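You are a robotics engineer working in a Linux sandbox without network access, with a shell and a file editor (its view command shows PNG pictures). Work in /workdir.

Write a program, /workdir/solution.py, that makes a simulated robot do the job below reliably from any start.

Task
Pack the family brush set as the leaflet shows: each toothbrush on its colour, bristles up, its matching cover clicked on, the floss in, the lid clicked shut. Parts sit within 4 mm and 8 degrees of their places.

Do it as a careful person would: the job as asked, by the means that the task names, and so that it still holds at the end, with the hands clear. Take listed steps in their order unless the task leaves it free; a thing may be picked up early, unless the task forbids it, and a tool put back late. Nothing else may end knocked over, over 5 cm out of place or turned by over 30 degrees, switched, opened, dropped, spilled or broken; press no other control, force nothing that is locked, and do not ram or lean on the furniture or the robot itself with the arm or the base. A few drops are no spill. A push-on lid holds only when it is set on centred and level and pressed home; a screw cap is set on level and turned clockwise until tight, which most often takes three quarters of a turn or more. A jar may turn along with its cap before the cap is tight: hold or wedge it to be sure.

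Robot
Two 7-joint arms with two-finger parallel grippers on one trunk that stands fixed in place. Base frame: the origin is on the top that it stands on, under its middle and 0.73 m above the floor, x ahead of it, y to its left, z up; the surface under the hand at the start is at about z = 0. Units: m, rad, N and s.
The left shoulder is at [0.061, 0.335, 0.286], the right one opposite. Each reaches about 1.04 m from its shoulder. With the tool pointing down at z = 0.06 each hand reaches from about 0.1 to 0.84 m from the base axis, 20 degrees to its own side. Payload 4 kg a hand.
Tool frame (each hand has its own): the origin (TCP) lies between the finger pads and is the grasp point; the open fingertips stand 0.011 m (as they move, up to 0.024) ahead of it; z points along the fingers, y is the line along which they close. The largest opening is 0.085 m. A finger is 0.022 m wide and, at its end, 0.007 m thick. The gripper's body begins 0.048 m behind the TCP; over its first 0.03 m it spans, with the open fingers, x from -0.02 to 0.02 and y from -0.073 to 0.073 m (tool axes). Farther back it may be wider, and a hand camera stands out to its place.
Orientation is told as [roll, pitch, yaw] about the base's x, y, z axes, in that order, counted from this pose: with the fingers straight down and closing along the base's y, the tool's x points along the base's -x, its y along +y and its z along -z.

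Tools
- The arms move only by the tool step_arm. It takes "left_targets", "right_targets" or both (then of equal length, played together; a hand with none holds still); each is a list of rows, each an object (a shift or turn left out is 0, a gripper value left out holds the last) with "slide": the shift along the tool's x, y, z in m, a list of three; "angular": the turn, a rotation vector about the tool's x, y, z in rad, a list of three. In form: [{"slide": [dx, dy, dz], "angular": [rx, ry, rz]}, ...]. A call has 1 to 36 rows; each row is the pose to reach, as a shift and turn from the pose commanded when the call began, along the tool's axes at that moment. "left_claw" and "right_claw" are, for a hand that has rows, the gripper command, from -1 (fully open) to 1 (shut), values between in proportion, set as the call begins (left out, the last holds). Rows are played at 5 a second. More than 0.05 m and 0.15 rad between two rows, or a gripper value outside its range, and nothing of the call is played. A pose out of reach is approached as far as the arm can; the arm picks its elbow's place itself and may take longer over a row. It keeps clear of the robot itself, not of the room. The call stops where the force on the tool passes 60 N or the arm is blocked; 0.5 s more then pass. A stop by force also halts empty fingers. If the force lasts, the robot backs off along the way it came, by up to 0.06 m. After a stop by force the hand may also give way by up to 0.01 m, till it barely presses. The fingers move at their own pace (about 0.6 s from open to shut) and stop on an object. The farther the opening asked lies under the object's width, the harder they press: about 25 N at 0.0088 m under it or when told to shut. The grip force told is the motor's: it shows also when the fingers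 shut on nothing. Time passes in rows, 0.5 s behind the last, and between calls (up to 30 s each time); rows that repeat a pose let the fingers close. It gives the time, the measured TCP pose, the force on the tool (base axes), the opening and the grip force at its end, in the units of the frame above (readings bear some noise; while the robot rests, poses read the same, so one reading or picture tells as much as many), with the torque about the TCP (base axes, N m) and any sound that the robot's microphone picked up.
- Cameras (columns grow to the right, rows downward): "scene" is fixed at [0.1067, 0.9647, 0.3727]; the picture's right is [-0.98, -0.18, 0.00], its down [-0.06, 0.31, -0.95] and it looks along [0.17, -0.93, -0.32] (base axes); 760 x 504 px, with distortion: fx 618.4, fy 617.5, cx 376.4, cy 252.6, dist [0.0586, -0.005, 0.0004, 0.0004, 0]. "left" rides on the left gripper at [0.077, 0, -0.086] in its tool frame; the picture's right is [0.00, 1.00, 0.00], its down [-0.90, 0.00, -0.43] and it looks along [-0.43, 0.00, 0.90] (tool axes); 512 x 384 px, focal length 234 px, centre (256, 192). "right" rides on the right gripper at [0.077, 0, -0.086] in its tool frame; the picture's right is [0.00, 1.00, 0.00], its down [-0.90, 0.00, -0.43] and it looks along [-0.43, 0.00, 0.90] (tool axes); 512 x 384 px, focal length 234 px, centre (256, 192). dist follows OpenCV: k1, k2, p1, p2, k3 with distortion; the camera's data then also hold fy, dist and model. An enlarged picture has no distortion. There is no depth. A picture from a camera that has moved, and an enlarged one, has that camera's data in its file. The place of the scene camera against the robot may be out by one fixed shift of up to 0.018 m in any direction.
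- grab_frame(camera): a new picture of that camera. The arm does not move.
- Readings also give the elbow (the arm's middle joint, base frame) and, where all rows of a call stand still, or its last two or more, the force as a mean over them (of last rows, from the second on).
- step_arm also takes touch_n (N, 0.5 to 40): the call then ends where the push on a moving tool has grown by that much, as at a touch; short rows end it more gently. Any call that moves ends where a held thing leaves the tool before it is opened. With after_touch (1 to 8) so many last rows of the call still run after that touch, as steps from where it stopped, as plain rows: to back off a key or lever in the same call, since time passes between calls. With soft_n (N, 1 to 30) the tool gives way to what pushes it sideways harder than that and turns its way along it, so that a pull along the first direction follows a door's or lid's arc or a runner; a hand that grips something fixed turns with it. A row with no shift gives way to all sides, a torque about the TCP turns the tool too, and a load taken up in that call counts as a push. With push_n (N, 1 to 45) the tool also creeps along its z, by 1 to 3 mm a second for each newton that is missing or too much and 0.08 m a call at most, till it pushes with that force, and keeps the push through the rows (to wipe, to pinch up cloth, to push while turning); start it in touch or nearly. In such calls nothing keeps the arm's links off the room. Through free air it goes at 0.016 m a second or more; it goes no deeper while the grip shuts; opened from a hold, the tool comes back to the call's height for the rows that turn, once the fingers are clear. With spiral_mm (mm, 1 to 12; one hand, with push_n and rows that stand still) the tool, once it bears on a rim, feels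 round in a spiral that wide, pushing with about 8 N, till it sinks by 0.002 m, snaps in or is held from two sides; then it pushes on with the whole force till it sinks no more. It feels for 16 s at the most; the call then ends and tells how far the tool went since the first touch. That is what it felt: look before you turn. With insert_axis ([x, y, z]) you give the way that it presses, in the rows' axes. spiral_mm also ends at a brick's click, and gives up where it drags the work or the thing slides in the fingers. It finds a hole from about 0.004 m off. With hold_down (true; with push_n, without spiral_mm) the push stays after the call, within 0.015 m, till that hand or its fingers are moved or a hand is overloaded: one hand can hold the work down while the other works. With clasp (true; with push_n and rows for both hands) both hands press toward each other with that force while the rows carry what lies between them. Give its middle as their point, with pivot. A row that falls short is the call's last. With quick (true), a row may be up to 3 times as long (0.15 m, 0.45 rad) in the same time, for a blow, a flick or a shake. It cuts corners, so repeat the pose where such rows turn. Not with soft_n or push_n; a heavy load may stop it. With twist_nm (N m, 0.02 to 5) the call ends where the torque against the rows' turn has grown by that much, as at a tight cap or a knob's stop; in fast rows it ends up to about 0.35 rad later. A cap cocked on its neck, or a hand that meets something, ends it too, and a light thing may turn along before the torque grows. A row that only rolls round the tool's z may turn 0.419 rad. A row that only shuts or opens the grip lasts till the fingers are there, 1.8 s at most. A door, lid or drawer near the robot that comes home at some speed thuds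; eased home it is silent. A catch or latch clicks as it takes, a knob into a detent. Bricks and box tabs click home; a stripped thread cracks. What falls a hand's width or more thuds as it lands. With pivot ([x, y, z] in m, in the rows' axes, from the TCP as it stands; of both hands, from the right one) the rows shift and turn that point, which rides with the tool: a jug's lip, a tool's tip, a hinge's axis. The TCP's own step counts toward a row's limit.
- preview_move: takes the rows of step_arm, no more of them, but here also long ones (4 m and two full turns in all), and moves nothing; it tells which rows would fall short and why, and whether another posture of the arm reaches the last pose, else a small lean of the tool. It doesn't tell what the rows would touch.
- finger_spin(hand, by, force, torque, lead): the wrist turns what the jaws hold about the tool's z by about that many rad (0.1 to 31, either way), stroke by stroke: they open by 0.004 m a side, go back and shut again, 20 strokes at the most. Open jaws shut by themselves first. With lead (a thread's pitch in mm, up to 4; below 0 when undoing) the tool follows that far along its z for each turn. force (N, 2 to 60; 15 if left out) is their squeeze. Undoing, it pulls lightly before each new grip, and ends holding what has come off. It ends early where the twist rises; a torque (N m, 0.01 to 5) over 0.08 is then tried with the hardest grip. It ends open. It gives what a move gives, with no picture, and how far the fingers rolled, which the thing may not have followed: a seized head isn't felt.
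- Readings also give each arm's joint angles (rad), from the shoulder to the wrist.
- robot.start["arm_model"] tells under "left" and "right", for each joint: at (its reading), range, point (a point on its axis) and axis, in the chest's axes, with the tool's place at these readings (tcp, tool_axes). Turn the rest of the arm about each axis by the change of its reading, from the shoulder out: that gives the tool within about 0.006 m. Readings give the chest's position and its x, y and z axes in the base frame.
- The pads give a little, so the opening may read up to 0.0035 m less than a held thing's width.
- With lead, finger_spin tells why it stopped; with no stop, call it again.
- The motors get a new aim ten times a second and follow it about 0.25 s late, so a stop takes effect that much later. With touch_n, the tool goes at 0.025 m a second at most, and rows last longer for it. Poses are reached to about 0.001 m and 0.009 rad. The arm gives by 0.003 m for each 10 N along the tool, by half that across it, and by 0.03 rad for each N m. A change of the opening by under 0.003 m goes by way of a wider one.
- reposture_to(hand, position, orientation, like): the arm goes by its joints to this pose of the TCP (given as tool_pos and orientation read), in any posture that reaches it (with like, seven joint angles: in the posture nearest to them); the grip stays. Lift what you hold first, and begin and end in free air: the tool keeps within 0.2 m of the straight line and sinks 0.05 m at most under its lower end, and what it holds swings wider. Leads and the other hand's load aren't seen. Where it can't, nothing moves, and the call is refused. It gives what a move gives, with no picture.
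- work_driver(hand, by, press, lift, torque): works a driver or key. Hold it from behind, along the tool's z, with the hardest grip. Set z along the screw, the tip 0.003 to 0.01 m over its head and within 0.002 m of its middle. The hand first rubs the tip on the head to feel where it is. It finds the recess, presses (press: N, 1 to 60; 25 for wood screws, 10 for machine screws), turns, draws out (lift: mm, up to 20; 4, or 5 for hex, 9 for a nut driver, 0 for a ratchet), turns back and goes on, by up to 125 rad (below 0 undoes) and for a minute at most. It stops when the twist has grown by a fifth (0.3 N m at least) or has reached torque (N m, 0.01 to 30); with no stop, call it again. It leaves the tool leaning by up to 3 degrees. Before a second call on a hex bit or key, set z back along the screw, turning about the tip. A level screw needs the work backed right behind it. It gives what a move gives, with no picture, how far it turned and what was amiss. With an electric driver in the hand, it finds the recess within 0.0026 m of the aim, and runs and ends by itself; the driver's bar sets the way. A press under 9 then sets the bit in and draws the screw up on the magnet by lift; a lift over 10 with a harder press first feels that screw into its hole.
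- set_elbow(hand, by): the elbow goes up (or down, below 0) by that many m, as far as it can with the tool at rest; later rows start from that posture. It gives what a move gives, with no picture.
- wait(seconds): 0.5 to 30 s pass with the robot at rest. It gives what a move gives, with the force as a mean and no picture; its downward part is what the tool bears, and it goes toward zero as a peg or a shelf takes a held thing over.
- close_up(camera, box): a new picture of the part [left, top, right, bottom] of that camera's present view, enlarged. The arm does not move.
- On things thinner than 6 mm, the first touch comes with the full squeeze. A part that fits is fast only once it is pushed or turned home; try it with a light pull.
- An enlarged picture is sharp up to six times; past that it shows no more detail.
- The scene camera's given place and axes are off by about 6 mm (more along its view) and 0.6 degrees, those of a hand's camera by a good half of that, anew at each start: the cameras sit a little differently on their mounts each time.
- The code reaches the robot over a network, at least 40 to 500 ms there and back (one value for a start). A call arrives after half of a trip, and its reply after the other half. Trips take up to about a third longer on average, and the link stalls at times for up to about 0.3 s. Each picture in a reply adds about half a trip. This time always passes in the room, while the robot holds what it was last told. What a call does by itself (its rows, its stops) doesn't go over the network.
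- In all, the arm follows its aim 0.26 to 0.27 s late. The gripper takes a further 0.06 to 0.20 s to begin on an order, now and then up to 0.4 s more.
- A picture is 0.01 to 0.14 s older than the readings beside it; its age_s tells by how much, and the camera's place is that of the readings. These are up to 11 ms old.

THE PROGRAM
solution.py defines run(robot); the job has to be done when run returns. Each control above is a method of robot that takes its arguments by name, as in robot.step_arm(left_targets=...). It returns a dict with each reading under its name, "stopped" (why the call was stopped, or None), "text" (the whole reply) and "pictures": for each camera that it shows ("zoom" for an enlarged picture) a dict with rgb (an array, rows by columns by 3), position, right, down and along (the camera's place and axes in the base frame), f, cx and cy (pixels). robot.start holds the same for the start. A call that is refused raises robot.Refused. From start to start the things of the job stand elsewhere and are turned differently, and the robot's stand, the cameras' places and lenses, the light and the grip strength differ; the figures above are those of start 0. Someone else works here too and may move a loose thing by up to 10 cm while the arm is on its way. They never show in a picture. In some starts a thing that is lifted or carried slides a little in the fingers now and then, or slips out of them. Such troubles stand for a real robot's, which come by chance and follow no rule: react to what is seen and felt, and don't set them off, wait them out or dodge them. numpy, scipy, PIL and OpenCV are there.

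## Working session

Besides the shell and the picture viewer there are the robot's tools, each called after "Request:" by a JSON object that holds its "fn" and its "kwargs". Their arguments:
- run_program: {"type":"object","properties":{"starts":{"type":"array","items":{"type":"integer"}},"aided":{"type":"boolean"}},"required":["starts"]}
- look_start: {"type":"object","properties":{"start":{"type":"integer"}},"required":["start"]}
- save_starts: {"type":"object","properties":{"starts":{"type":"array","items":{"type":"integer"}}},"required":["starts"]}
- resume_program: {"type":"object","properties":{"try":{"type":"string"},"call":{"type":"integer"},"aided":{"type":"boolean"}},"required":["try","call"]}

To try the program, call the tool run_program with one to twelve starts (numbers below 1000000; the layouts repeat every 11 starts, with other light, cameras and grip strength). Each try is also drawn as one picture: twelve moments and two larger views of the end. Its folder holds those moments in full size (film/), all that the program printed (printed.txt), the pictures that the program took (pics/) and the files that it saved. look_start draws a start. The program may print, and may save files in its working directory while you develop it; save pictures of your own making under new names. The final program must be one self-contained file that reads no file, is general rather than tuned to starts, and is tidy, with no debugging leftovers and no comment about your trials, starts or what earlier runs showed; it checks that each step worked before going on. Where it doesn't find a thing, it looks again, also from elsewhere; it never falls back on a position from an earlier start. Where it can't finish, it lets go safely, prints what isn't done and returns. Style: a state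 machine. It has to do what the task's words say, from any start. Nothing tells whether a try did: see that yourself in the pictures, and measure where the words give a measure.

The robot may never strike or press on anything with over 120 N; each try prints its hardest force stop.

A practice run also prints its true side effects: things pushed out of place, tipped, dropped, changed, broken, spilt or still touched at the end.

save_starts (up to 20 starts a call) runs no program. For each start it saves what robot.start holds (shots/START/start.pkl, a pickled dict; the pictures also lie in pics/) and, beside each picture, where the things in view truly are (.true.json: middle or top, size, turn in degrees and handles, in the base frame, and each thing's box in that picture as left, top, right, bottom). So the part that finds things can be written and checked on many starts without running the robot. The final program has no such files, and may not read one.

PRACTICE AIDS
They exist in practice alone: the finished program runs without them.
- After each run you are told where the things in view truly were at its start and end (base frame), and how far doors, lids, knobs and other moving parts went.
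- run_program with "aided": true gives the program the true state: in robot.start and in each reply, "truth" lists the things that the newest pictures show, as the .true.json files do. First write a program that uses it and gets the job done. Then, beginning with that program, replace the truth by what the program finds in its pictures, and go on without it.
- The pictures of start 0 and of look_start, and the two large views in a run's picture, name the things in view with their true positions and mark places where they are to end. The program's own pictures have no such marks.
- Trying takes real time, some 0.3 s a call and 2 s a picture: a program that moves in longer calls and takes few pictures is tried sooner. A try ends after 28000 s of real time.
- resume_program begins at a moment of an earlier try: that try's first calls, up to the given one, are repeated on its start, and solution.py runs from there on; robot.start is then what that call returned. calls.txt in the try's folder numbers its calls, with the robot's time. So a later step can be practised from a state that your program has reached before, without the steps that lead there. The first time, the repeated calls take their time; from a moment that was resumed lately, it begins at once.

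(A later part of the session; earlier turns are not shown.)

```bash
cd /workdir && cat src/39_plan.py
```

```text
# ---------------------------------------------------------------------------------------------------- planning

HOVER, RELEASE = 0.04, 0.004
MOST_LEAN, MOST_REFUSALS = np.radians(70), 60
SLANTS = np.radians((0, 15, -15, 28, -28))
STAGES = ([0.0], [np.pi / 2, -np.pi / 2], [np.pi])
MEETING_POINT = (0.38, 0.0, 0.26)


@dataclass
class Plan:
    """Which arm takes a part with which grip and opening, in which pose it takes it, and in which it lets it go."""
    cost: float
    arm: Arm
    grip: Grip
    opening: float
    source: np.ndarray = None
    target: np.ndarray = None
    seats: bool = False
    onward: "Plan" = None   # of the other hand, if that takes the part over at the target


def cheapest_first(plans):
    return sorted((plan for plan in plans if plan and np.isfinite(plan.cost)), key=lambda plan: plan.cost)


class Planner:
    """Finds ways to bring a part to its seat: directly, by way of the other hand, or by setting it down in between."""

    def __init__(self, cell, part):
        self.cell, self.part, self.relief = cell, part, cell.relief(part)
        self.refused = []   # arms, each with the tool's pose at the start of a move and perhaps at its end
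        self.rests, self.way_on = map(functools.lru_cache(maxsize=None), (self.find_rests, self.find_way_on))

    def best_move(self, may_seat, set_aside):
        """A way to move the part as it lies; or, for one that lies aslant, as it will lie once the pads have shut."""
        poses = [self.part.pose, squared(self.part.pose)]
        poses = poses if gap(*poses)[1] > 0.15 else poses[:1]
        ways = [self.direct, self.hand_overs] if may_seat else []
        ways.insert(0 if set_aside else len(ways), self.indirect)
        return self.first_feasible(lambda: (plan for pose in poses for way in ways for plan in way(pose)))

    def best_press(self):
        """A way to bring the shut fingertips down on the part in its seat."""
        pose, grips = self.part.pose, self.part.kind.presses
        return self.first_feasible(lambda: (replace(grasp, opening=0.0, target=pose) for grasp in self.grasps(pose, grips)))

    def first_feasible(self, make_plans):
        """The first of the plans that the arm's own preview agrees with, or None."""
        plans = make_plans()
        while len(self.refused) < MOST_REFUSALS and (plan := next(plans, None)):
            start, end = (pose @ plan.grip.tool for pose in (plan.source, plan.target))
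            if self.is_refused(plan.arm, start, end):
                continue
            taking = [start @ shift(z=-HOVER), start, raised(start, 0.03)]
            leaving = [raised(end, 0.03), end, raised(end @ shift(z=-0.025), 0.04)]
            if not self.cell.can_reach(plan.arm, *taking):
                self.refused.append((plan.arm, [start]))
                plans = make_plans()
            elif not self.cell.can_reach(plan.arm, *taking, *leaving):
                self.refused.append((plan.arm, [start, end]))
            else:
                return plan
        return None

    def is_refused(self, arm, *tools):
        return any(all(is_near(*pair, 0.03, 0.05) for pair in zip(poses, tools))
                   for other, poses in self.refused if other is arm and len(poses) <= len(tools))

    def indirect(self, pose):
        """Plans that set the part down upright, or else on its edge or its back, from where it is turned on in stages."""
        for stage in range(len(STAGES) if self.part.kind.turning else 1):
            yield from self.detours(pose, stage)

    def hand_overs(self, pose):
        """Plans that pass the part to the other hand in the air, so that this one has it the right way up."""
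        kind, cell = self.part.kind, self.cell
        for give in self.grasps(pose, kind.rolling):
            taker, = (arm for arm in cell.arms if arm is not give.arm)
            takes = cheapest_first(self.ending(Plan(grip.cost, taker, grip, grip.width + 0.02), cell.seat(self.part, taker),
                                               seats=True) for grip in kind.grips if give.grip.leaves_room_for(grip))
            yield from cheapest_first(plan for take in takes[:6] for plan in self.meetings(give, take))[:2]

    @staticmethod
    def meetings(give, take):
        """The ways to hold the part out so that each hand comes from its own side."""
        between = unit(give.grip.tool[:3, 2] - take.grip.tool[:3, 2])
        for angle in np.radians(np.arange(0, 360, 15)):
            pose = shift(*MEETING_POINT) @ turn(angle * Y) @ turn(swing(between, -np.sign(give.arm.shoulder[1]) * Y))
            tools = [(plan.arm, pose @ plan.grip.tool) for plan in (give, take)]
            cost = sum(arm.strain(tool) + 0.5 * abs(arm.twist(tool)) + 3 * tool[2, 2] for arm, tool in tools)
            yield replace(give, cost=give.cost + take.cost + cost, target=pose, onward=take)

    def grasps(self, pose, grips):
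        """The grips for which there is room; one that has been tried on this very spot before ranks lower."""
        plans = []
        for grip in grips:
            tool = pose @ grip.tool
            lean, way_in = np.arccos(np.clip(-tool[2, 2], -1, 1)), [tool @ shift(z=-back) for back in (0, HOVER / 2, HOVER)]
            for spare, cost in ((0.016, 0.0), (0.01, 0.3), (0.005, 1.0)) if lean < MOST_LEAN else ():
                if all(self.relief.fits(step, grip.width, grip.width + spare) for step in way_in):
                    for arm in (arm for arm in self.cell.arms if not self.is_refused(arm, tool)):
                        effort = max(map(arm.strain, way_in[::2])) + 0.3 * (arm is not self.cell.arm)
                        total = grip.cost + cost + lean ** 2 + effort + 0.7 * self.part.times_tried(arm, tool)
                        plans.append(Plan(total, arm, grip, grip.width + spare, pose))
                    break
        return cheapest_first(plans)

    def ending(self, grasp, target, cost=0.0, seats=False):
        """The grasp as a plan that ends with the part in the target pose, if the hand has room there."""
        tool = target @ grasp.grip.tool
        lean = np.arccos(np.clip(-tool[2, 2], -1, 1))
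        for drop in (0.0,) if seats else (0.0, 0.003):
            if lean < MOST_LEAN and self.relief.fits(raised(tool, drop), grasp.grip.width, grasp.grip.width + RELEASE / 2):
                cost += grasp.cost + lean ** 2 + 200 * drop + grasp.arm.strain(tool)
                return replace(grasp, cost=cost, target=raised(target, drop), seats=seats)
        return None

    def direct(self, pose):
        yield from cheapest_first(self.ending(grasp, seat, seats=True) for grasp in self.grasps(pose, self.part.kind.grips)
                                  for seat in self.part.ways_round(self.cell.seat(self.part, grasp.arm)))

    def resting(self, pose):
        """The pose, moved up or down until the part stands on the board."""
        board = self.cell.arm.case[2, 3] + BOARD_TOP * MM
        return raised(pose, board - apply(pose, self.part.kind.solids[0])[:, 2].min())

    def find_rests(self, stage):
        """Poses on free spots of the board, those nearest to the open middle of the table first."""
        kind, case, rests = self.part.kind, self.cell.arm.case, []
        box = kind.solids[0]
        footprint = lattice(*zip(box.min(0) - 0.015, box.max(0) + 0.015), 0.007)
        spots = apply(case, lattice((-0.065, 0.135), (-0.36, 0.36), (0, 0), 0.04))
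        for spot in sorted(spots, key=lambda spot: np.linalg.norm((spot - OPEN_MIDDLE) * (2, 1, 0))):
            for yaw, roll in itertools.product(np.radians(np.arange(0, 360, 30)), STAGES[stage]):
                pose = self.resting(shift(*spot) @ turn(yaw * Z) @ turn(roll * X))
                heights = self.relief.height[self.relief.cells(apply(pose, footprint))]
                if np.abs(heights - case[2, 3] - BOARD_TOP * MM).max() < MM:
                    rests.append(pose)
            if len(rests) >= 72 * len(STAGES[stage]):
                break
        return rests

    def set_downs(self, grasps, rest):
        """Plans that leave the part at rest there; one that can be turned over may be let go aslant and settles."""
        for grasp, slant in itertools.product(grasps, SLANTS if self.part.kind.turning else (0.0,)):
            target = self.resting(rest @ turn(slant * grasp.grip.tool[:3, 1])) if slant else rest
            yield self.ending(grasp, target, 4 * slant ** 2 + 0.5 * abs(slant))

    def find_way_on(self, stage, number):
        rest = self.rests(stage)[number]
        return next(self.detours(rest, stage - 1) if stage else self.direct(rest), None)

    def detours(self, pose, stage):
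        """Plans that set the part down in one of the stage's poses of rest from which there is a way on."""
        grasps, options = self.grasps(pose, [*self.part.kind.grips, *self.part.kind.turning]), []
        for number, rest in enumerate(self.rests(stage)):
            upward = [grasp for grasp in grasps if (rest @ grasp.grip.tool)[2, 2] < -np.cos(MOST_LEAN + SLANTS.max())]
            options += [(plan, number) for plan in cheapest_first(self.set_downs(upward[:30], rest))[:1]]
        options.sort(key=lambda option: option[0].cost)
        for first in range(0, len(options), 8):
            rated = [(plan, self.way_on(stage, number)) for plan, number in options[first:first + 8]]
            yield from cheapest_first(replace(plan, cost=plan.cost + then.cost) for plan, then in rated if then)
```

```bash
cd /workdir && ./build final && cp solution.py keep/final_2.py && cp -r src keep/src_h && wc solution.py && md5sum solution.py
```

```text
 1841 10857 92919 solution.py
d6496180bd48e1640835217729af42f7  solution.py
```

Request:
{"fn": "run_program", "kwargs": {"starts": [5000,5001,5002,5003,5004,5005,5006,5007,5008,5009,5010,5011]}}

```text
start 5000: the program ran to its end; ended at 725 s after 675 calls; force stops 0; side effects: none; picture: runs/042_start5000/film.png
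truly, at the start (base frame, m): blue toothbrush middle [0.265, 0.229, 0.026], turned -90.0 degrees; pink toothbrush middle [0.365, 0.229, 0.026], turned -90.0 degrees; green toothbrush middle [0.215, 0.229, 0.026], turned -90.0 degrees; orange toothbrush middle [0.315, 0.229, 0.026], turned -90.0 degrees; floss dispenser middle [0.416, 0.274, 0.019], turned 133.0 degrees; blue head cover middle [0.462, 0.006, 0.01], turned -82.0 degrees; green head cover middle [0.33, -0.168, 0.017], turned -31.0 degrees; orange head cover middle [0.144, -0.112, 0.007], turned -50.0 degrees; brush case lid middle [0.337, -0.358, 0.032], turned 66.0 degrees; brush set leaflet middle [0.591, -0.004, 0.133], turned -89.0 degrees; brush set board middle [0.31, -0.03, 0.012], turned -90.0 degrees; brush case middle [0.275, -0.03, 0.019], turned -90.0 degrees
truly, at the end (base frame, m): blue toothbrush middle [0.338, -0.031, 0.026], turned -90.0 degrees; pink toothbrush middle [0.308, -0.032, 0.026], turned -90.0 degrees; green toothbrush middle [0.278, -0.032, 0.026], turned -90.0 degrees; orange toothbrush middle [0.248, -0.032, 0.026], turned -90.0 degrees; floss dispenser middle [0.214, -0.031, 0.023], turned -90.0 degrees; blue head cover middle [0.339, -0.108, 0.028], turned 90.0 degrees; pink head cover middle [0.308, -0.109, 0.028], turned 90.0 degrees; green head cover middle [0.278, -0.109, 0.028], turned 90.0 degrees; orange head cover middle [0.249, -0.108, 0.028], turned -90.0 degrees; brush case lid middle [0.275, -0.031, 0.036], turned -90.0 degrees; slip printer middle [0.425, 0.74, 0.064], turned -90.0 degrees
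Could not take it (green cover): the fingers closed to 0.0 mm
The set is packed and the lid has clicked shut.

start 5001: the program ran to its end; ended at 1004 s after 710 calls; force stops 0; side effects: none; picture: runs/042_start5001/film.png
truly, at the start (base frame, m): blue toothbrush middle [0.215, 0.379, 0.026], turned -90.0 degrees; pink toothbrush middle [0.315, 0.379, 0.026], turned -90.0 degrees; green toothbrush middle [0.165, 0.379, 0.026], turned -90.0 degrees; orange toothbrush middle [0.265, 0.379, 0.026], turned -90.0 degrees; floss dispenser middle [0.382, 0.339, 0.019], turned -115.0 degrees; blue head cover middle [0.411, 0.175, 0.013], turned 35.0 degrees; pink head cover middle [0.359, -0.025, 0.017], turned 151.0 degrees; green head cover middle [0.414, 0.127, 0.011], turned -44.0 degrees; orange head cover middle [0.372, 0.456, 0.017], turned -44.0 degrees; brush case lid middle [0.193, -0.116, 0.032], turned -169.0 degrees; brush set leaflet middle [0.557, 0.148, 0.133], turned -87.0 degrees; brush set board middle [0.26, 0.12, 0.012], turned -90.0 degrees; brush case middle [0.225, 0.12, 0.019], turned -90.0 degrees; slip printer middle [0.375, 0.89, 0.064], turned -90.0 degrees
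truly, at the end (base frame, m): blue toothbrush middle [0.288, 0.121, 0.026], turned -90.0 degrees; pink toothbrush middle [0.258, 0.12, 0.026], turned -90.0 degrees; green toothbrush middle [0.227, 0.12, 0.026], turned -90.0 degrees; orange toothbrush middle [0.198, 0.119, 0.026], turned -90.0 degrees; floss dispenser middle [0.164, 0.121, 0.023], turned -90.0 degrees; blue head cover middle [0.288, 0.044, 0.028], turned -90.0 degrees; pink head cover middle [0.257, 0.044, 0.028], turned -90.0 degrees; green head cover middle [0.228, 0.044, 0.028], turned 90.0 degrees; orange head cover middle [0.198, 0.043, 0.028], turned -90.0 degrees; brush case lid middle [0.225, 0.121, 0.036], turned -90.0 degrees
Could not find a part and measure how it lies (green brush): the right arm has no free way
The set is packed and the lid has clicked shut.

start 5002: the program ran to its end; ended at 772 s after 621 calls; force stops 0; side effects: none; picture: runs/042_start5002/film.png
truly, at the start (base frame, m): blue toothbrush middle [0.265, 0.329, 0.026], turned -90.0 degrees; pink toothbrush middle [0.365, 0.329, 0.026], turned -90.0 degrees; green toothbrush middle [0.215, 0.329, 0.026], turned -90.0 degrees; orange toothbrush middle [0.315, 0.329, 0.026], turned -90.0 degrees; floss dispenser middle [0.461, 0.148, 0.016], turned -103.0 degrees; blue head cover middle [0.412, 0.31, 0.017], turned -88.0 degrees; pink head cover middle [0.418, 0.415, 0.017], turned -43.0 degrees; green head cover middle [0.456, -0.058, 0.015], turned 45.0 degrees; orange head cover middle [0.439, -0.141, 0.017], turned -4.0 degrees; brush case lid middle [0.244, -0.273, 0.031], turned 80.0 degrees; brush case middle [0.275, 0.07, 0.019], turned -90.0 degrees; brush set board middle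 [0.31, 0.07, 0.012], turned -90.0 degrees; brush set leaflet middle [0.61, 0.146, 0.133], turned -90.0 degrees; slip printer middle [0.425, 0.84, 0.064], turned -90.0 degrees; blue plug middle [0.258, 0.772, 0.006], turned -90.0 degrees
truly, at the end (base frame, m): blue toothbrush middle [0.337, 0.07, 0.026], turned -90.0 degrees; pink toothbrush middle [0.308, 0.07, 0.026], turned -90.0 degrees; green toothbrush middle [0.277, 0.069, 0.026], turned -90.0 degrees; orange toothbrush middle [0.247, 0.069, 0.026], turned -91.0 degrees; floss dispenser middle [0.214, 0.071, 0.023], turned -90.0 degrees; blue head cover middle [0.338, -0.007, 0.028], turned -90.0 degrees; pink head cover middle [0.308, -0.007, 0.028], turned -90.0 degrees; green head cover middle [0.278, -0.007, 0.028], turned -90.0 degrees; orange head cover middle [0.247, -0.007, 0.028], turned 90.0 degrees; brush case lid middle [0.275, 0.071, 0.036], turned 90.0 degrees
The set is packed and the lid has clicked shut.

start 5003: the program ran to its end; ended at 676 s after 573 calls; force stops 0; side effects: none; picture: runs/042_start5003/film.png
truly, at the start (base frame, m): blue toothbrush middle [0.265, 0.429, 0.026], turned -90.0 degrees; pink toothbrush middle [0.365, 0.429, 0.026], turned -90.0 degrees; green toothbrush middle [0.215, 0.429, 0.026], turned -90.0 degrees; orange toothbrush middle [0.315, 0.429, 0.026], turned -90.0 degrees; floss dispenser middle [0.108, 0.106, 0.009], turned 70.0 degrees; blue head cover middle [0.389, 0.308, 0.017], turned 94.0 degrees; pink head cover middle [0.435, 0.349, 0.017], turned 7.0 degrees; green head cover middle [0.398, -0.014, 0.017], turned -116.0 degrees; orange head cover middle [0.418, -0.081, 0.017], turned 27.0 degrees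; brush case lid middle [0.241, -0.113, 0.032], turned -15.0 degrees; brush case middle [0.275, 0.17, 0.019], turned -90.0 degrees; brush set board middle [0.31, 0.17, 0.012], turned -90.0 degrees; brush set leaflet middle [0.598, 0.207, 0.133], turned -95.0 degrees
truly, at the end (base frame, m): blue toothbrush middle [0.338, 0.169, 0.026], turned -90.0 degrees; pink toothbrush middle [0.307, 0.169, 0.026], turned -90.0 degrees; green toothbrush middle [0.278, 0.17, 0.026], turned -90.0 degrees; orange toothbrush middle [0.248, 0.167, 0.026], turned -90.0 degrees; floss dispenser middle [0.214, 0.17, 0.023], turned -90.0 degrees; blue head cover middle [0.339, 0.093, 0.028], turned -90.0 degrees; pink head cover middle [0.307, 0.092, 0.028], turned 90.0 degrees; green head cover middle [0.278, 0.093, 0.028], turned -89.0 degrees; orange head cover middle [0.247, 0.09, 0.028], turned -90.0 degrees; brush case lid middle [0.275, 0.169, 0.036], turned 90.0 degrees
The set is packed and the lid has clicked shut.

start 5004: the program ran to its end; ended at 733 s after 625 calls; force stops 0; side effects: none; picture: runs/042_start5004/film.png
truly, at the start (base frame, m): blue toothbrush middle [0.265, 0.429, 0.026], turned -90.0 degrees; pink toothbrush middle [0.365, 0.429, 0.026], turned -90.0 degrees; green toothbrush middle [0.215, 0.429, 0.026], turned -90.0 degrees; orange toothbrush middle [0.315, 0.429, 0.026], turned -90.0 degrees; floss dispenser middle [0.172, 0.471, 0.019], turned 107.0 degrees; blue head cover middle [0.229, -0.144, 0.017], turned 131.0 degrees; pink head cover middle [0.465, 0.446, 0.011], turned -60.0 degrees; green head cover middle [0.435, 0.388, 0.017], turned -12.0 degrees; orange head cover middle [0.302, 0.038, 0.017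], turned -13.0 degrees; brush case lid middle [0.358, -0.119, 0.032], turned -89.0 degrees; brush set leaflet middle [0.613, 0.217, 0.133], turned -90.0 degrees; brush case middle [0.275, 0.17, 0.019], turned -90.0 degrees; brush set board middle [0.31, 0.17, 0.012], turned -90.0 degrees
truly, at the end (base frame, m): blue toothbrush middle [0.338, 0.17, 0.026], turned -90.0 degrees; pink toothbrush middle [0.308, 0.17, 0.026], turned -90.0 degrees; green toothbrush middle [0.279, 0.17, 0.026], turned -90.0 degrees; orange toothbrush middle [0.248, 0.169, 0.026], turned -91.0 degrees; floss dispenser middle [0.213, 0.171, 0.023], turned -90.0 degrees; blue head cover middle [0.338, 0.093, 0.028], turned 90.0 degrees; pink head cover middle [0.307, 0.093, 0.028], turned -90.0 degrees; green head cover middle [0.279, 0.094, 0.028], turned -90.0 degrees; orange head cover middle [0.247, 0.093, 0.028], turned 90.0 degrees; brush case lid middle [0.275, 0.17, 0.036], turned 90.0 degrees
The set is packed and the lid has clicked shut.

start 5005: the program ran to its end; ended at 985 s after 716 calls; force stops 0; side effects: none; picture: runs/042_start5005/film.png
truly, at the start (base frame, m): blue toothbrush middle [0.265, 0.429, 0.026], turned -90.0 degrees; pink toothbrush middle [0.365, 0.429, 0.026], turned -90.0 degrees; green toothbrush middle [0.215, 0.429, 0.026], turned -90.0 degrees; orange toothbrush middle [0.315, 0.429, 0.026], turned -90.0 degrees; floss dispenser middle [0.433, 0.367, 0.019], turned -70.0 degrees; blue head cover middle [0.149, 0.122, 0.01], turned 140.0 degrees; pink head cover middle [0.456, 0.17, 0.015], turned 127.0 degrees; green head cover middle [0.417, 0.235, 0.017], turned 87.0 degrees; orange head cover middle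 [0.164, 0.023, 0.015], turned 177.0 degrees; brush case lid middle [0.345, -0.161, 0.032], turned 28.0 degrees; brush set board middle [0.31, 0.17, 0.012], turned -90.0 degrees; brush case middle [0.275, 0.17, 0.019], turned -90.0 degrees; brush set leaflet middle [0.606, 0.216, 0.133], turned -87.0 degrees; slip printer middle [0.425, 0.94, 0.064], turned -90.0 degrees; blue plug middle [0.258, 0.872, 0.006], turned -90.0 degrees
truly, at the end (base frame, m): blue toothbrush middle [0.338, 0.169, 0.026], turned -90.0 degrees; pink toothbrush middle [0.307, 0.169, 0.026], turned -90.0 degrees; green toothbrush middle [0.278, 0.171, 0.026], turned -90.0 degrees; orange toothbrush middle [0.248, 0.17, 0.026], turned -90.0 degrees; floss dispenser middle [0.213, 0.17, 0.023], turned -90.0 degrees; blue head cover middle [0.338, 0.092, 0.028], turned 91.0 degrees; pink head cover middle [0.308, 0.093, 0.028], turned -90.0 degrees; green head cover middle [0.277, 0.094, 0.028], turned 90.0 degrees; orange head cover middle [0.248, 0.093, 0.028], turned 90.0 degrees; brush case lid middle [0.275, 0.17, 0.036], turned 90.0 degrees; blue plug middle [0.258, 0.872, 0.006], turned -90.0 degrees; slip printer middle [0.425, 0.94, 0.064], turned -90.0 degrees
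Could not put it in its place and press it home (green brush): stopped in row 7 (right hand): the held thing left the tool; the commanded pose is now the measured one
The set is packed and the lid has clicked shut.

start 5006: the program ran to its end; ended at 1034 s after 645 calls; force stops 0; side effects: none; picture: runs/042_start5006/film.png
truly, at the start (base frame, m): blue toothbrush middle [0.265, 0.429, 0.026], turned -90.0 degrees; pink toothbrush middle [0.365, 0.429, 0.026], turned -90.0 degrees; green toothbrush middle [0.215, 0.429, 0.026], turned -90.0 degrees; orange toothbrush middle [0.315, 0.429, 0.026], turned -90.0 degrees; blue head cover middle [0.42, 0.084, 0.017], turned 29.0 degrees; pink head cover middle [0.455, 0.171, 0.015], turned 133.0 degrees; green head cover middle [0.281, 0.304, 0.017], turned -176.0 degrees; orange head cover middle [0.428, 0.422, 0.017], turned 103.0 degrees; brush case lid middle [0.331, -0.159, 0.032], turned 30.0 degrees; brush case middle [0.275, 0.17, 0.019], turned -90.0 degrees; brush set board middle [0.31, 0.17, 0.012], turned -90.0 degrees; slip printer middle [0.425, 0.94, 0.064], turned -90.0 degrees; brush set leaflet middle [0.603, 0.283, 0.133], turned -88.0 degrees; blue plug middle [0.258, 0.872, 0.006], turned -90.0 degrees
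truly, at the end (base frame, m): blue toothbrush middle [0.337, 0.169, 0.026], turned -90.0 degrees; pink toothbrush middle [0.307, 0.168, 0.026], turned -90.0 degrees; green toothbrush middle [0.277, 0.169, 0.026], turned -90.0 degrees; orange toothbrush middle [0.247, 0.171, 0.026], turned -90.0 degrees; floss dispenser middle [0.213, 0.171, 0.023], turned -90.0 degrees; blue head cover middle [0.337, 0.093, 0.028], turned 90.0 degrees; pink head cover middle [0.307, 0.091, 0.028], turned -91.0 degrees; green head cover middle [0.277, 0.092, 0.028], turned -90.0 degrees; orange head cover middle [0.247, 0.094, 0.028], turned 90.0 degrees; brush case lid middle [0.274, 0.17, 0.036], turned 90.0 degrees; blue plug middle [0.258, 0.872, 0.006], turned -90.0 degrees; slip printer middle [0.425, 0.94, 0.064], turned -90.0 degrees
The set is packed and the lid has clicked shut.

start 5007: the program ran to its end; ended at 732 s after 663 calls; force stops 0; side effects: none; picture: runs/042_start5007/film.png
truly, at the start (base frame, m): blue toothbrush middle [0.265, 0.229, 0.026], turned -90.0 degrees; pink toothbrush middle [0.365, 0.229, 0.026], turned -90.0 degrees; green toothbrush middle [0.215, 0.229, 0.026], turned -90.0 degrees; orange toothbrush middle [0.315, 0.229, 0.026], turned -90.0 degrees; floss dispenser middle [0.47, 0.226, 0.015], turned 39.0 degrees; blue head cover middle [0.154, -0.023, 0.007], turned 69.0 degrees; green head cover middle [0.456, 0.048, 0.015], turned -33.0 degrees; orange head cover middle [0.447, -0.151, 0.017], turned 132.0 degrees; brush case lid middle [0.359, -0.33, 0.032], turned 94.0 degrees; brush set board middle [0.31, -0.03, 0.012], turned -90.0 degrees; brush case middle [0.275, -0.03, 0.019], turned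 -90.0 degrees; brush set leaflet middle [0.612, -0.035, 0.133], turned -92.0 degrees; slip printer middle [0.425, 0.74, 0.064], turned -90.0 degrees
truly, at the end (base frame, m): blue toothbrush middle [0.338, -0.03, 0.026], turned -90.0 degrees; pink toothbrush middle [0.308, -0.03, 0.026], turned -90.0 degrees; green toothbrush middle [0.278, -0.031, 0.026], turned -90.0 degrees; orange toothbrush middle [0.248, -0.03, 0.026], turned -90.0 degrees; floss dispenser middle [0.214, -0.03, 0.023], turned -90.0 degrees; pink head cover middle [0.308, -0.106, 0.028], turned 90.0 degrees; green head cover middle [0.278, -0.108, 0.028], turned 90.0 degrees; orange head cover middle [0.249, -0.107, 0.028], turned 90.0 degrees; brush case lid middle [0.275, -0.03, 0.036], turned 90.0 degrees; slip printer middle [0.425, 0.74, 0.064], turned -90.0 degrees
The set is packed and the lid has clicked shut.

start 5008: the program ran to its end; ended at 1222 s after 1000 calls; force stops 0; side effects: none; picture: runs/042_start5008/film.png
truly, at the start (base frame, m): blue toothbrush middle [0.265, 0.229, 0.026], turned -90.0 degrees; pink toothbrush middle [0.365, 0.229, 0.026], turned -90.0 degrees; green toothbrush middle [0.215, 0.229, 0.026], turned -90.0 degrees; orange toothbrush middle [0.315, 0.229, 0.026], turned -90.0 degrees; blue head cover middle [0.455, -0.054, 0.015], turned -135.0 degrees; pink head cover middle [0.386, -0.226, 0.017], turned 69.0 degrees; green head cover middle [0.465, -0.226, 0.01], turned 110.0 degrees; orange head cover middle [0.466, 0.198, 0.01], turned 102.0 degrees; brush case lid middle [0.248, -0.38, 0.03], turned -164.0 degrees; brush set board middle [0.31, -0.03, 0.012], turned -90.0 degrees; brush case middle [0.275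, -0.03, 0.019], turned -90.0 degrees; brush set leaflet middle [0.603, 0.039, 0.133], turned -94.0 degrees; slip printer middle [0.425, 0.74, 0.064], turned -90.0 degrees; blue plug middle [0.258, 0.672, 0.006], turned -90.0 degrees
truly, at the end (base frame, m): blue toothbrush middle [0.337, -0.026, 0.026], turned -91.0 degrees; pink toothbrush middle [0.307, -0.03, 0.026], turned -90.0 degrees; green toothbrush middle [0.277, -0.03, 0.026], turned -90.0 degrees; orange toothbrush middle [0.247, -0.031, 0.026], turned -90.0 degrees; floss dispenser middle [0.145, 0.144, 0.014], turned 148.0 degrees; blue head cover middle [0.346, -0.071, 0.027], turned -98.0 degrees; pink head cover middle [0.307, -0.107, 0.028], turned 89.0 degrees; green head cover middle [0.277, -0.107, 0.028], turned 90.0 degrees; orange head cover middle [0.247, -0.108, 0.028], turned -90.0 degrees; brush case lid middle [0.248, -0.38, 0.03], turned -164.0 degrees; blue plug middle [0.258, 0.672, 0.006], turned -90.0 degrees; slip printer middle [0.425, 0.74, 0.064], turned -90.0 degrees
Could not set it down, to take it anew (orange cover): stopped in row 9 (left hand): the held thing left the tool; the commanded pose is now the measured one
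Could not put it in its place and press it home (blue cover): stopped in row 11 (left hand): the held thing left the tool; the commanded pose is now the measured one
Could not take it (blue cover): the left arm fell short by 9 mm and 0.01 rad
Could not take it (blue cover): the left arm fell short by 8 mm and 0.01 rad
Could not take it (blue cover): the fingers closed to 0.1 mm
Could not take it (blue cover): the fingers closed to 0.0 mm
Could not take it (blue cover): the fingers closed to 0.0 mm
Could not take it (blue cover): the fingers closed to 0.5 mm
Could not take it (blue cover): the fingers closed to 0.0 mm
Could not take it (blue cover): the left arm fell short by 9 mm and 0.01 rad
Could not take it (blue cover): the left arm fell short by 8 mm and 0.01 rad
Could not take it (blue cover): the fingers closed to 0.0 mm
Could not take it (blue cover): the fingers closed to 0.6 mm
Could not take it (blue cover): the fingers closed to 0.3 mm
Could not take it (blue cover): the fingers closed to 0.6 mm
Could not take it (blue cover): the fingers closed to 0.4 mm
Could not take it (blue cover): the fingers closed to 0.0 mm
Could not take it (blue cover): the left arm fell short by 8 mm and 0.01 rad
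Could not take it (blue cover): the fingers closed to 0.0 mm
Could not take it (blue cover): the fingers closed to 0.0 mm
Not packed: blue cover, floss, lid.

start 5009: the program ran to its end; ended at 655 s after 636 calls; force stops 0; side effects: none; picture: runs/042_start5009/film.png
truly, at the start (base frame, m): blue toothbrush middle [0.265, 0.329, 0.026], turned -90.0 degrees; pink toothbrush middle [0.365, 0.329, 0.026], turned -90.0 degrees; green toothbrush middle [0.215, 0.329, 0.026], turned -90.0 degrees; orange toothbrush middle [0.315, 0.329, 0.026], turned -90.0 degrees; floss dispenser middle [0.413, 0.322, 0.019], turned -21.0 degrees; blue head cover middle [0.184, -0.071, 0.017], turned 43.0 degrees; pink head cover middle [0.41, 0.134, 0.017], turned -144.0 degrees; green head cover middle [0.399, -0.046, 0.017], turned -47.0 degrees; orange head cover middle [0.428, 0.073, 0.017], turned -22.0 degrees; brush case lid middle [0.331, -0.205, 0.032], turned 104.0 degrees; brush set board middle [0.31, 0.07, 0.012], turned -90.0 degrees; brush case middle [0.275, 0.07, 0.019], turned -90.0 degrees; brush set leaflet middle [0.606, 0.052, 0.133], turned -91.0 degrees; slip printer middle [0.425, 0.84, 0.064], turned -90.0 degrees
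truly, at the end (base frame, m): blue toothbrush middle [0.338, 0.069, 0.026], turned -89.0 degrees; pink toothbrush middle [0.308, 0.068, 0.026], turned -90.0 degrees; green toothbrush middle [0.278, 0.068, 0.026], turned -90.0 degrees; orange toothbrush middle [0.247, 0.068, 0.026], turned -90.0 degrees; floss dispenser middle [0.213, 0.069, 0.023], turned -90.0 degrees; blue head cover middle [0.338, -0.008, 0.028], turned -91.0 degrees; pink head cover middle [0.308, -0.009, 0.028], turned -90.0 degrees; green head cover middle [0.278, -0.008, 0.028], turned 90.0 degrees; orange head cover middle [0.248, -0.009, 0.028], turned -90.0 degrees; brush case lid middle [0.275, 0.069, 0.036], turned 90.0 degrees
Could not take it (blue cover): the fingers closed to 0.0 mm
The set is packed and the lid has clicked shut.

start 5010: the program ran to its end; ended at 2570 s after 2596 calls; force stops 0; side effects: none; picture: runs/042_start5010/film.png
truly, at the start (base frame, m): blue toothbrush middle [0.265, 0.329, 0.026], turned -90.0 degrees; pink toothbrush middle [0.365, 0.329, 0.026], turned -90.0 degrees; green toothbrush middle [0.215, 0.329, 0.026], turned -90.0 degrees; orange toothbrush middle [0.315, 0.329, 0.026], turned -90.0 degrees; floss dispenser middle [0.161, 0.242, 0.017], turned -150.0 degrees; blue head cover middle [0.187, -0.12, 0.017], turned 5.0 degrees; pink head cover middle [0.181, 0.354, 0.017], turned -69.0 degrees; green head cover middle [0.334, 0.209, 0.017], turned -13.0 degrees; orange head cover middle [0.466, 0.192, 0.011], turned -65.0 degrees; brush case lid middle [0.36, -0.22, 0.032], turned -85.0 degrees; brush case middle [0.275, 0.07, 0.019], turned -90.0 degrees; brush set board middle [0.31, 0.07, 0.012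], turned -90.0 degrees; brush set leaflet middle [0.61, 0.059, 0.133], turned -90.0 degrees; slip printer middle [0.425, 0.84, 0.064], turned -90.0 degrees; blue plug middle [0.258, 0.772, 0.006], turned -90.0 degrees
truly, at the end (base frame, m): blue toothbrush middle [0.338, 0.07, 0.026], turned -90.0 degrees; pink toothbrush middle [0.308, 0.069, 0.026], turned -90.0 degrees; green toothbrush middle [0.278, 0.068, 0.026], turned -90.0 degrees; orange toothbrush middle [0.248, 0.07, 0.026], turned -90.0 degrees; floss dispenser middle [0.123, 0.289, 0.009], turned -171.0 degrees; blue head cover middle [0.338, -0.007, 0.028], turned 91.0 degrees; pink head cover middle [0.307, -0.008, 0.028], turned 90.0 degrees; green head cover middle [0.278, -0.008, 0.028], turned -90.0 degrees; orange head cover middle [0.247, -0.006, 0.028], turned 90.0 degrees; brush case lid middle [0.36, -0.22, 0.032], turned -85.0 degrees; blue plug middle [0.258, 0.772, 0.006], turned -90.0 degrees; slip printer middle [0.425, 0.84, 0.064], turned -90.0 degrees
Could not set it down, to take it anew (floss): the right arm has no free way
Could not set it down, to take it anew (floss): the right arm has no free way
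Could not take it (floss): the right arm fell short by 9 mm and 0.00 rad
Could not set it down, to take it anew (floss): the right arm has no free way
Could not set it down, to take it anew (floss): the left arm has no free way
Could not set it down, to take it anew (floss): the left arm has no free way
Could not set it down, to take it anew (floss): the right arm has no free way
Could not set it down, to take it anew (floss): the right arm has no free way
Could not set it down, to take it anew (floss): the left arm has no free way
Could not set it down, to take it anew (floss): the left arm has no free way
Could not set it down, to take it anew (floss): the left arm has no free way
Could not set it down, to take it anew (floss): the left arm has no free way
Could not set it down, to take it anew (floss): the left arm has no free way
Could not set it down, to take it anew (floss): the left arm has no free way
Could not set it down, to take it anew (floss): the right arm has no free way
Could not set it down, to take it anew (floss): the right arm has no free way
Could not make room for the hand (floss): no grip reaches it
Could not make room for the hand (floss): no grip reaches it
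Could not make room for the hand (floss): no grip reaches it
Could not make room for the hand (floss): no grip reaches it
Could not set it down, to take it anew (floss): the left arm has no free way
Could not set it down, to take it anew (floss): the left arm has no free way
Could not set it down, to take it anew (floss): the left arm has no free way
Could not set it down, to take it anew (floss): the left arm has no free way
Could not find a part and measure how it lies (floss): the right arm fell short by 76 mm and 0.01 rad
Could not make room for the hand (floss): no grip reaches it
Could not make room for the hand (floss): no grip reaches it
Could not find a part and measure how it lies (floss): the right arm fell short by 92 mm and 0.01 rad
Could not set it down, to take it anew (floss): the right arm has no free way
Could not set it down, to take it anew (floss): the right arm has no free way
Could not make room for the hand (floss): no grip reaches it
Could not make room for the hand (floss): no grip reaches it
Could not make room for the hand (floss): no grip reaches it
Not packed: floss, lid.

start 5011: the program ran to its end; ended at 680 s after 640 calls; force stops 0; side effects: none; picture: runs/042_start5011/film.png
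truly, at the start (base frame, m): blue toothbrush middle [0.265, 0.229, 0.026], turned -90.0 degrees; pink toothbrush middle [0.365, 0.229, 0.026], turned -90.0 degrees; green toothbrush middle [0.215, 0.229, 0.026], turned -90.0 degrees; orange toothbrush middle [0.315, 0.229, 0.026], turned -90.0 degrees; floss dispenser middle [0.416, 0.274, 0.019], turned 133.0 degrees; blue head cover middle [0.462, 0.006, 0.01], turned -82.0 degrees; pink head cover middle [0.136, 0.041, 0.007], turned 64.0 degrees; green head cover middle [0.33, -0.168, 0.017], turned -31.0 degrees; orange head cover middle [0.144, -0.112, 0.007], turned -50.0 degrees; brush case lid middle [0.337, -0.358, 0.032], turned 66.0 degrees; brush set board middle [0.31, -0.03, 0.012], turned -90.0 degrees; brush case middle [0.275, -0.03, 0.019], turned -90.0 degrees; brush set leaflet middle [0.591, -0.004, 0.133], turned -89.0 degrees; slip printer middle [0.425, 0.74, 0.064], turned -90.0 degrees; blue plug middle [0.258, 0.672, 0.006], turned -90.0 degrees
truly, at the end (base frame, m): blue toothbrush middle [0.338, -0.032, 0.026], turned -90.0 degrees; pink toothbrush middle [0.308, -0.031, 0.026], turned -90.0 degrees; green toothbrush middle [0.278, -0.031, 0.026], turned -90.0 degrees; orange toothbrush middle [0.248, -0.032, 0.026], turned -90.0 degrees; floss dispenser middle [0.214, -0.031, 0.023], turned -90.0 degrees; blue head cover middle [0.339, -0.108, 0.028], turned -91.0 degrees; pink head cover middle [0.309, -0.107, 0.028], turned 90.0 degrees; green head cover middle [0.279, -0.108, 0.028], turned 90.0 degrees; orange head cover middle [0.248, -0.109, 0.028], turned 89.0 degrees; brush case lid middle [0.275, -0.03, 0.036], turned -90.0 degrees; blue plug middle [0.258, 0.672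, 0.006], turned -90.0 degrees
The set is packed and the lid has clicked shut.
```

```bash
cd /workdir && ls runs/042_start5008 runs/042_start5010 && ls runs/042_start5008/pics | tail -20 && ls runs/042_start5010/pics | tail; cat dev/hooks.py; cat lib.py 2>/dev/null || ls dev
```

```text
runs/042_start5008:
calls.txt
film
film.png
pics
printed.txt
solution.py

runs/042_start5010:
calls.txt
film
film.png
pics
printed.txt
solution.py
950_zoom.json
950_zoom.png
953_zoom.json
953_zoom.png
959_zoom.json
959_zoom.png
969_zoom.json
969_zoom.png
972_zoom.json
972_zoom.png
975_zoom.json
975_zoom.png
982_zoom.json
982_zoom.png
992_zoom.json
992_zoom.png
995_zoom.json
995_zoom.png
998_zoom.json
998_zoom.png
859_zoom.json
859_zoom.png
863_zoom.json
863_zoom.png
867_zoom.json
867_zoom.png
881_zoom.json
881_zoom.png
997_zoom.json
997_zoom.png


# ---- development hooks
import pickle, time, traceback, sys
np.set_printoptions(linewidth=200,suppress=True,precision=1)
import builtins; _out=open('debug.txt','w')
def dbg(*a): builtins.print(*a,file=_out,flush=True)
def print(*a): dbg('!!',*a); builtins.print(*a)
LOG=[]; PICS=[]; T0=time.time()
def pp(P): return f"{P[:3,3]*1e3} yaw {np.degrees(heading(P)):.1f} tilt {np.degrees(tilt(P)):.1f}"
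def pd(A,B):
    D=inverse(A)@B; return f"{D[:3,3]*1e3} rot {np.degrees(rotation_vector(D))}"
_call=Link.ask; NCALL=[0]; LINK=[None]; TRUTH={}; VERB=[False]
def call(self,control,**a):
    LINK[0]=self; NCALL[0]+=1
    try: r=_call(self,control,**a)
    except Setback as e: dbg('      REFUSED',e); raise
    if control=='preview_move' and 'fall short' in r['text']: dbg('      preview',NCALL[0],list(a),r['text'][r['text'].find('('):][:120].replace('\n',' '))
    for t in r.get('truth') or []: TRUTH[t['name']]=t
    if VERB[0] and control=='step_arm':
        n='left' if 'left_targets' in a else 'right'
        dbg('      step',NCALL[0],np.array(r[n+'_tool_pos'])*1e3,'F',np.array(r[n+'_wrist_force']),'w',round(r[n+'_grip_width']*1e3,1),(r['stopped'] or '')[:30],r.get('heard') or '')
    elif r.get('heard'): dbg('      heard',r['heard'],'t',r.get('clock'))
    return r
Link.ask=call
_pl=Arm.play
def play(self,rows,opening=None,**o):
    a=self.pose
    try: return _pl(self,rows,opening,**o)
    except Setback as e:
        dbg('      SHORT',e,'from',pp(a),'to',pp(rows[-1]),'at',pp(self.pose),len(rows),'rows q',np.round(self.reading('joint angles'),2).tolist()); raise
Arm.play=play
def verbose(cls,name):
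    f=getattr(cls,name)
    def g(self,*a,**k):
        old=VERB[0]; VERB[0]=True
        if name=='feel': dbg('      step',name,(a[0]@inverse(self.bias))[:3,3]*1e3)
        if name=='steer': dbg('      step',name,(a[0]-self.pose[:3,3]+self.told_pose[:3,3])*1e3)
        try: return f(self,*a,**k)
        finally: VERB[0]=old
    setattr(cls,name,g)
for _n in ('feel','press','ease','set_fingers','steer','feel_round'): verbose(Arm,_n)
_pi=Picture.__init__
def pinit(self,shot,arm,scenery=()):
    self.no=len(PICS)
    PICS.append(dict(arm=arm.name,opening=arm.opening,mount=arm.mount,gains=arm.gains,scenery=[(p.points,p.tint) for p in scenery],truth=arm.link.reply.get('truth')))
    _pi(self,shot,arm,scenery)
Picture.__init__=pinit
def truth(name):
    name=name.replace('covered ',''); t=TRUTH.get({'floss':'floss dispenser','lid':'brush case lid'}.get(name,name.replace('brush','toothbrush').replace('cover','head cover')))
    return f"TRUE {np.array(t['centre'])*1e3} yaw {t['yaw']} tilt {t['tilt']}" if t else ''
def owner(shape): return next((p.name for p in JOB[0].cell.parts if p.shape is shape),'case')
_bf=best_fit
def best_fit(pictures,shape,guesses,spread=FREE,flips=()):
    f=_bf(pictures,shape,guesses,spread,flips); n=owner(shape); who=sys._getframe(1).f_code.co_name.replace('locate','examine')
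    part=next(p for p in JOB[0].cell.parts if p.name==n)
    rel=min((w for w in part.ways_round(JOB[0].cell.arm.case@part.seat)),key=lambda w:gap(w,f.pose)[1])
    where=('seat'+pd(rel,f.pose)) if gap(rel,f.pose)[0]<.015 else pp(f.pose)
    if who!='verify' or part is JOB[0].part or part is JOB[0].part.brush or f.share<.75 or gap(rel,f.pose)[0]>.002 or not np.isclose(f.pose[2,2],1): dbg(f'   {who} {n} pics {[p.no for p in pictures]} {where} share {f.share:.2f}/{f.sought}',truth(n))
    LOG.append(dict(what=who,pics=[p.no for p in pictures],name=n,guesses=guesses,pose=f.pose,share=f.share))
    return f
_fit=fit
def fit(pictures,shape,guess,spread=FREE,reaches=WIDE_SEARCH+NARROW_SEARCH,axes=None):
    f=_fit(pictures,shape,guess,spread,reaches,axes); fr=sys._getframe(1); who=fr.f_code.co_name
    if who=='<genexpr>': who=fr.f_back.f_code.co_name
    if who in('pick','look_in_hand','look_at_brush','verify','recheck'):
        n=owner(shape); ref=pictures[0].tool@JOB[0].held if who=='look_in_hand' else guess
        if who!='look_in_hand' and (n!='case' or f.share<.8): dbg(f'   {who} {n} pics {[p.no for p in pictures]} {pd(ref,f.pose)} share {f.share:.2f}/{f.sought}',truth(n)+f' bias {pictures[0].arm.bias[:3,3]*1e3}' if who=='pick' else '')
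        LOG.append(dict(what=who,pics=[p.no for p in pictures],name=n,guesses=[guess],axes=axes,spread=spread,pose=f.pose,share=f.share))
    return f
_cal=calibrate
def calibrate(pictures,shape,case):
    m,c,s=_cal(pictures,shape,case); dbg('  calibrated',pictures[0].arm.name,len(pictures),m[:3,3]*1e3,rotation_vector(m)*1e3,pp(c),round(s,3)); return m,c,s
JOB=[None]
def staged(name):
    f=getattr(Job,name)
    def g(self):
        JOB[0]=self
        if name not in('choose','devise'): dbg(name.upper(),self.part.name if self.part else '',f"call {NCALL[0]} t {self.cell.link.reply['clock']:.0f}")
        return f(self)
    setattr(Job,name,g)
for _s in State:
    if hasattr(Job,_s.name.lower()): staged(_s.name.lower())
_mp=Planner.first_feasible
def make_plan(self,plans):
    t=time.time(); n=NCALL[0]; plan=_mp(self,plans)
    if plan is None: dbg('   no plan',NCALL[0]-n,'calls'); return None
    g=plan.grip.tool
    dbg('   plan',plan.arm.name,f'cost {plan.cost:.1f} grip',g[:3,3]*1e3,'z',np.round(g[:3,2],2).tolist(),'x',np.round(g[:3,0],2).tolist(),f'w {plan.grip.width*1e3:.0f} open {plan.opening*1e3:.0f}','SEAT' if plan.seats else 'to '+pp(plan.target)+(f' ONWARD {plan.onward.grip.tool[:3,3]*1e3} z {np.round(plan.onward.grip.tool[:3,2],2).tolist()}' if plan.onward else ''),f'({NCALL[0]-n} calls)'); return plan
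Planner.first_feasible=make_plan
_lh=Job.look_in_hand
def look_in_hand(self):
    a=self.held
    try: _lh(self)
    finally: dbg('   in hand: chosen',pd(a,self.held),[f"{l['share']:.2f}" for l in LOG[-4:]],'slid',pd(self.plan.arm.pose@a,max(LOG[-3:],key=lambda l:l['share'])['pose']),'pic',len(PICS)-1,'est',pp(self.plan.arm.pose@self.held),truth(self.part.name))
Job.look_in_hand=look_in_hand
_uw=Cell.unwind
def unwind(self,arm):
    q=arm.reading('joint angles'); t=self.link.reply['clock']; _uw(self,arm); dbg('   unwind',arm.name,q,arm.reading('joint angles'),round(self.link.reply['clock']-t))
Cell.unwind=unwind
def save(cell):
    pickle.dump(dict(log=LOG,pics=PICS,mounts={a.name:a.mount for a in cell.arms},gains={a.name:a.gains for a in cell.arms},cases={a.name:a.case for a in cell.arms},
      leaflet=None if cell.leaflet is None else cell.leaflet[::4,::4]),open('log.pkl','wb'))
    dbg('calls',NCALL[0],'pics',len(PICS),'clock',cell.link.reply['clock'],'real',round(time.time()-T0))
def run(robot):
    job=Job(robot)
    try: job.run()
    except Exception: dbg(traceback.format_exc()); raise
    finally: save(job.cell)
base.py
ed.py
exp.py
exp2.py
geo.py
hooks.py
inject_drop.py
inject_lid.py
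inject_trap.py
inject_weak.py
kin.py
lib.py
mont.py
only.py
show.sh
```

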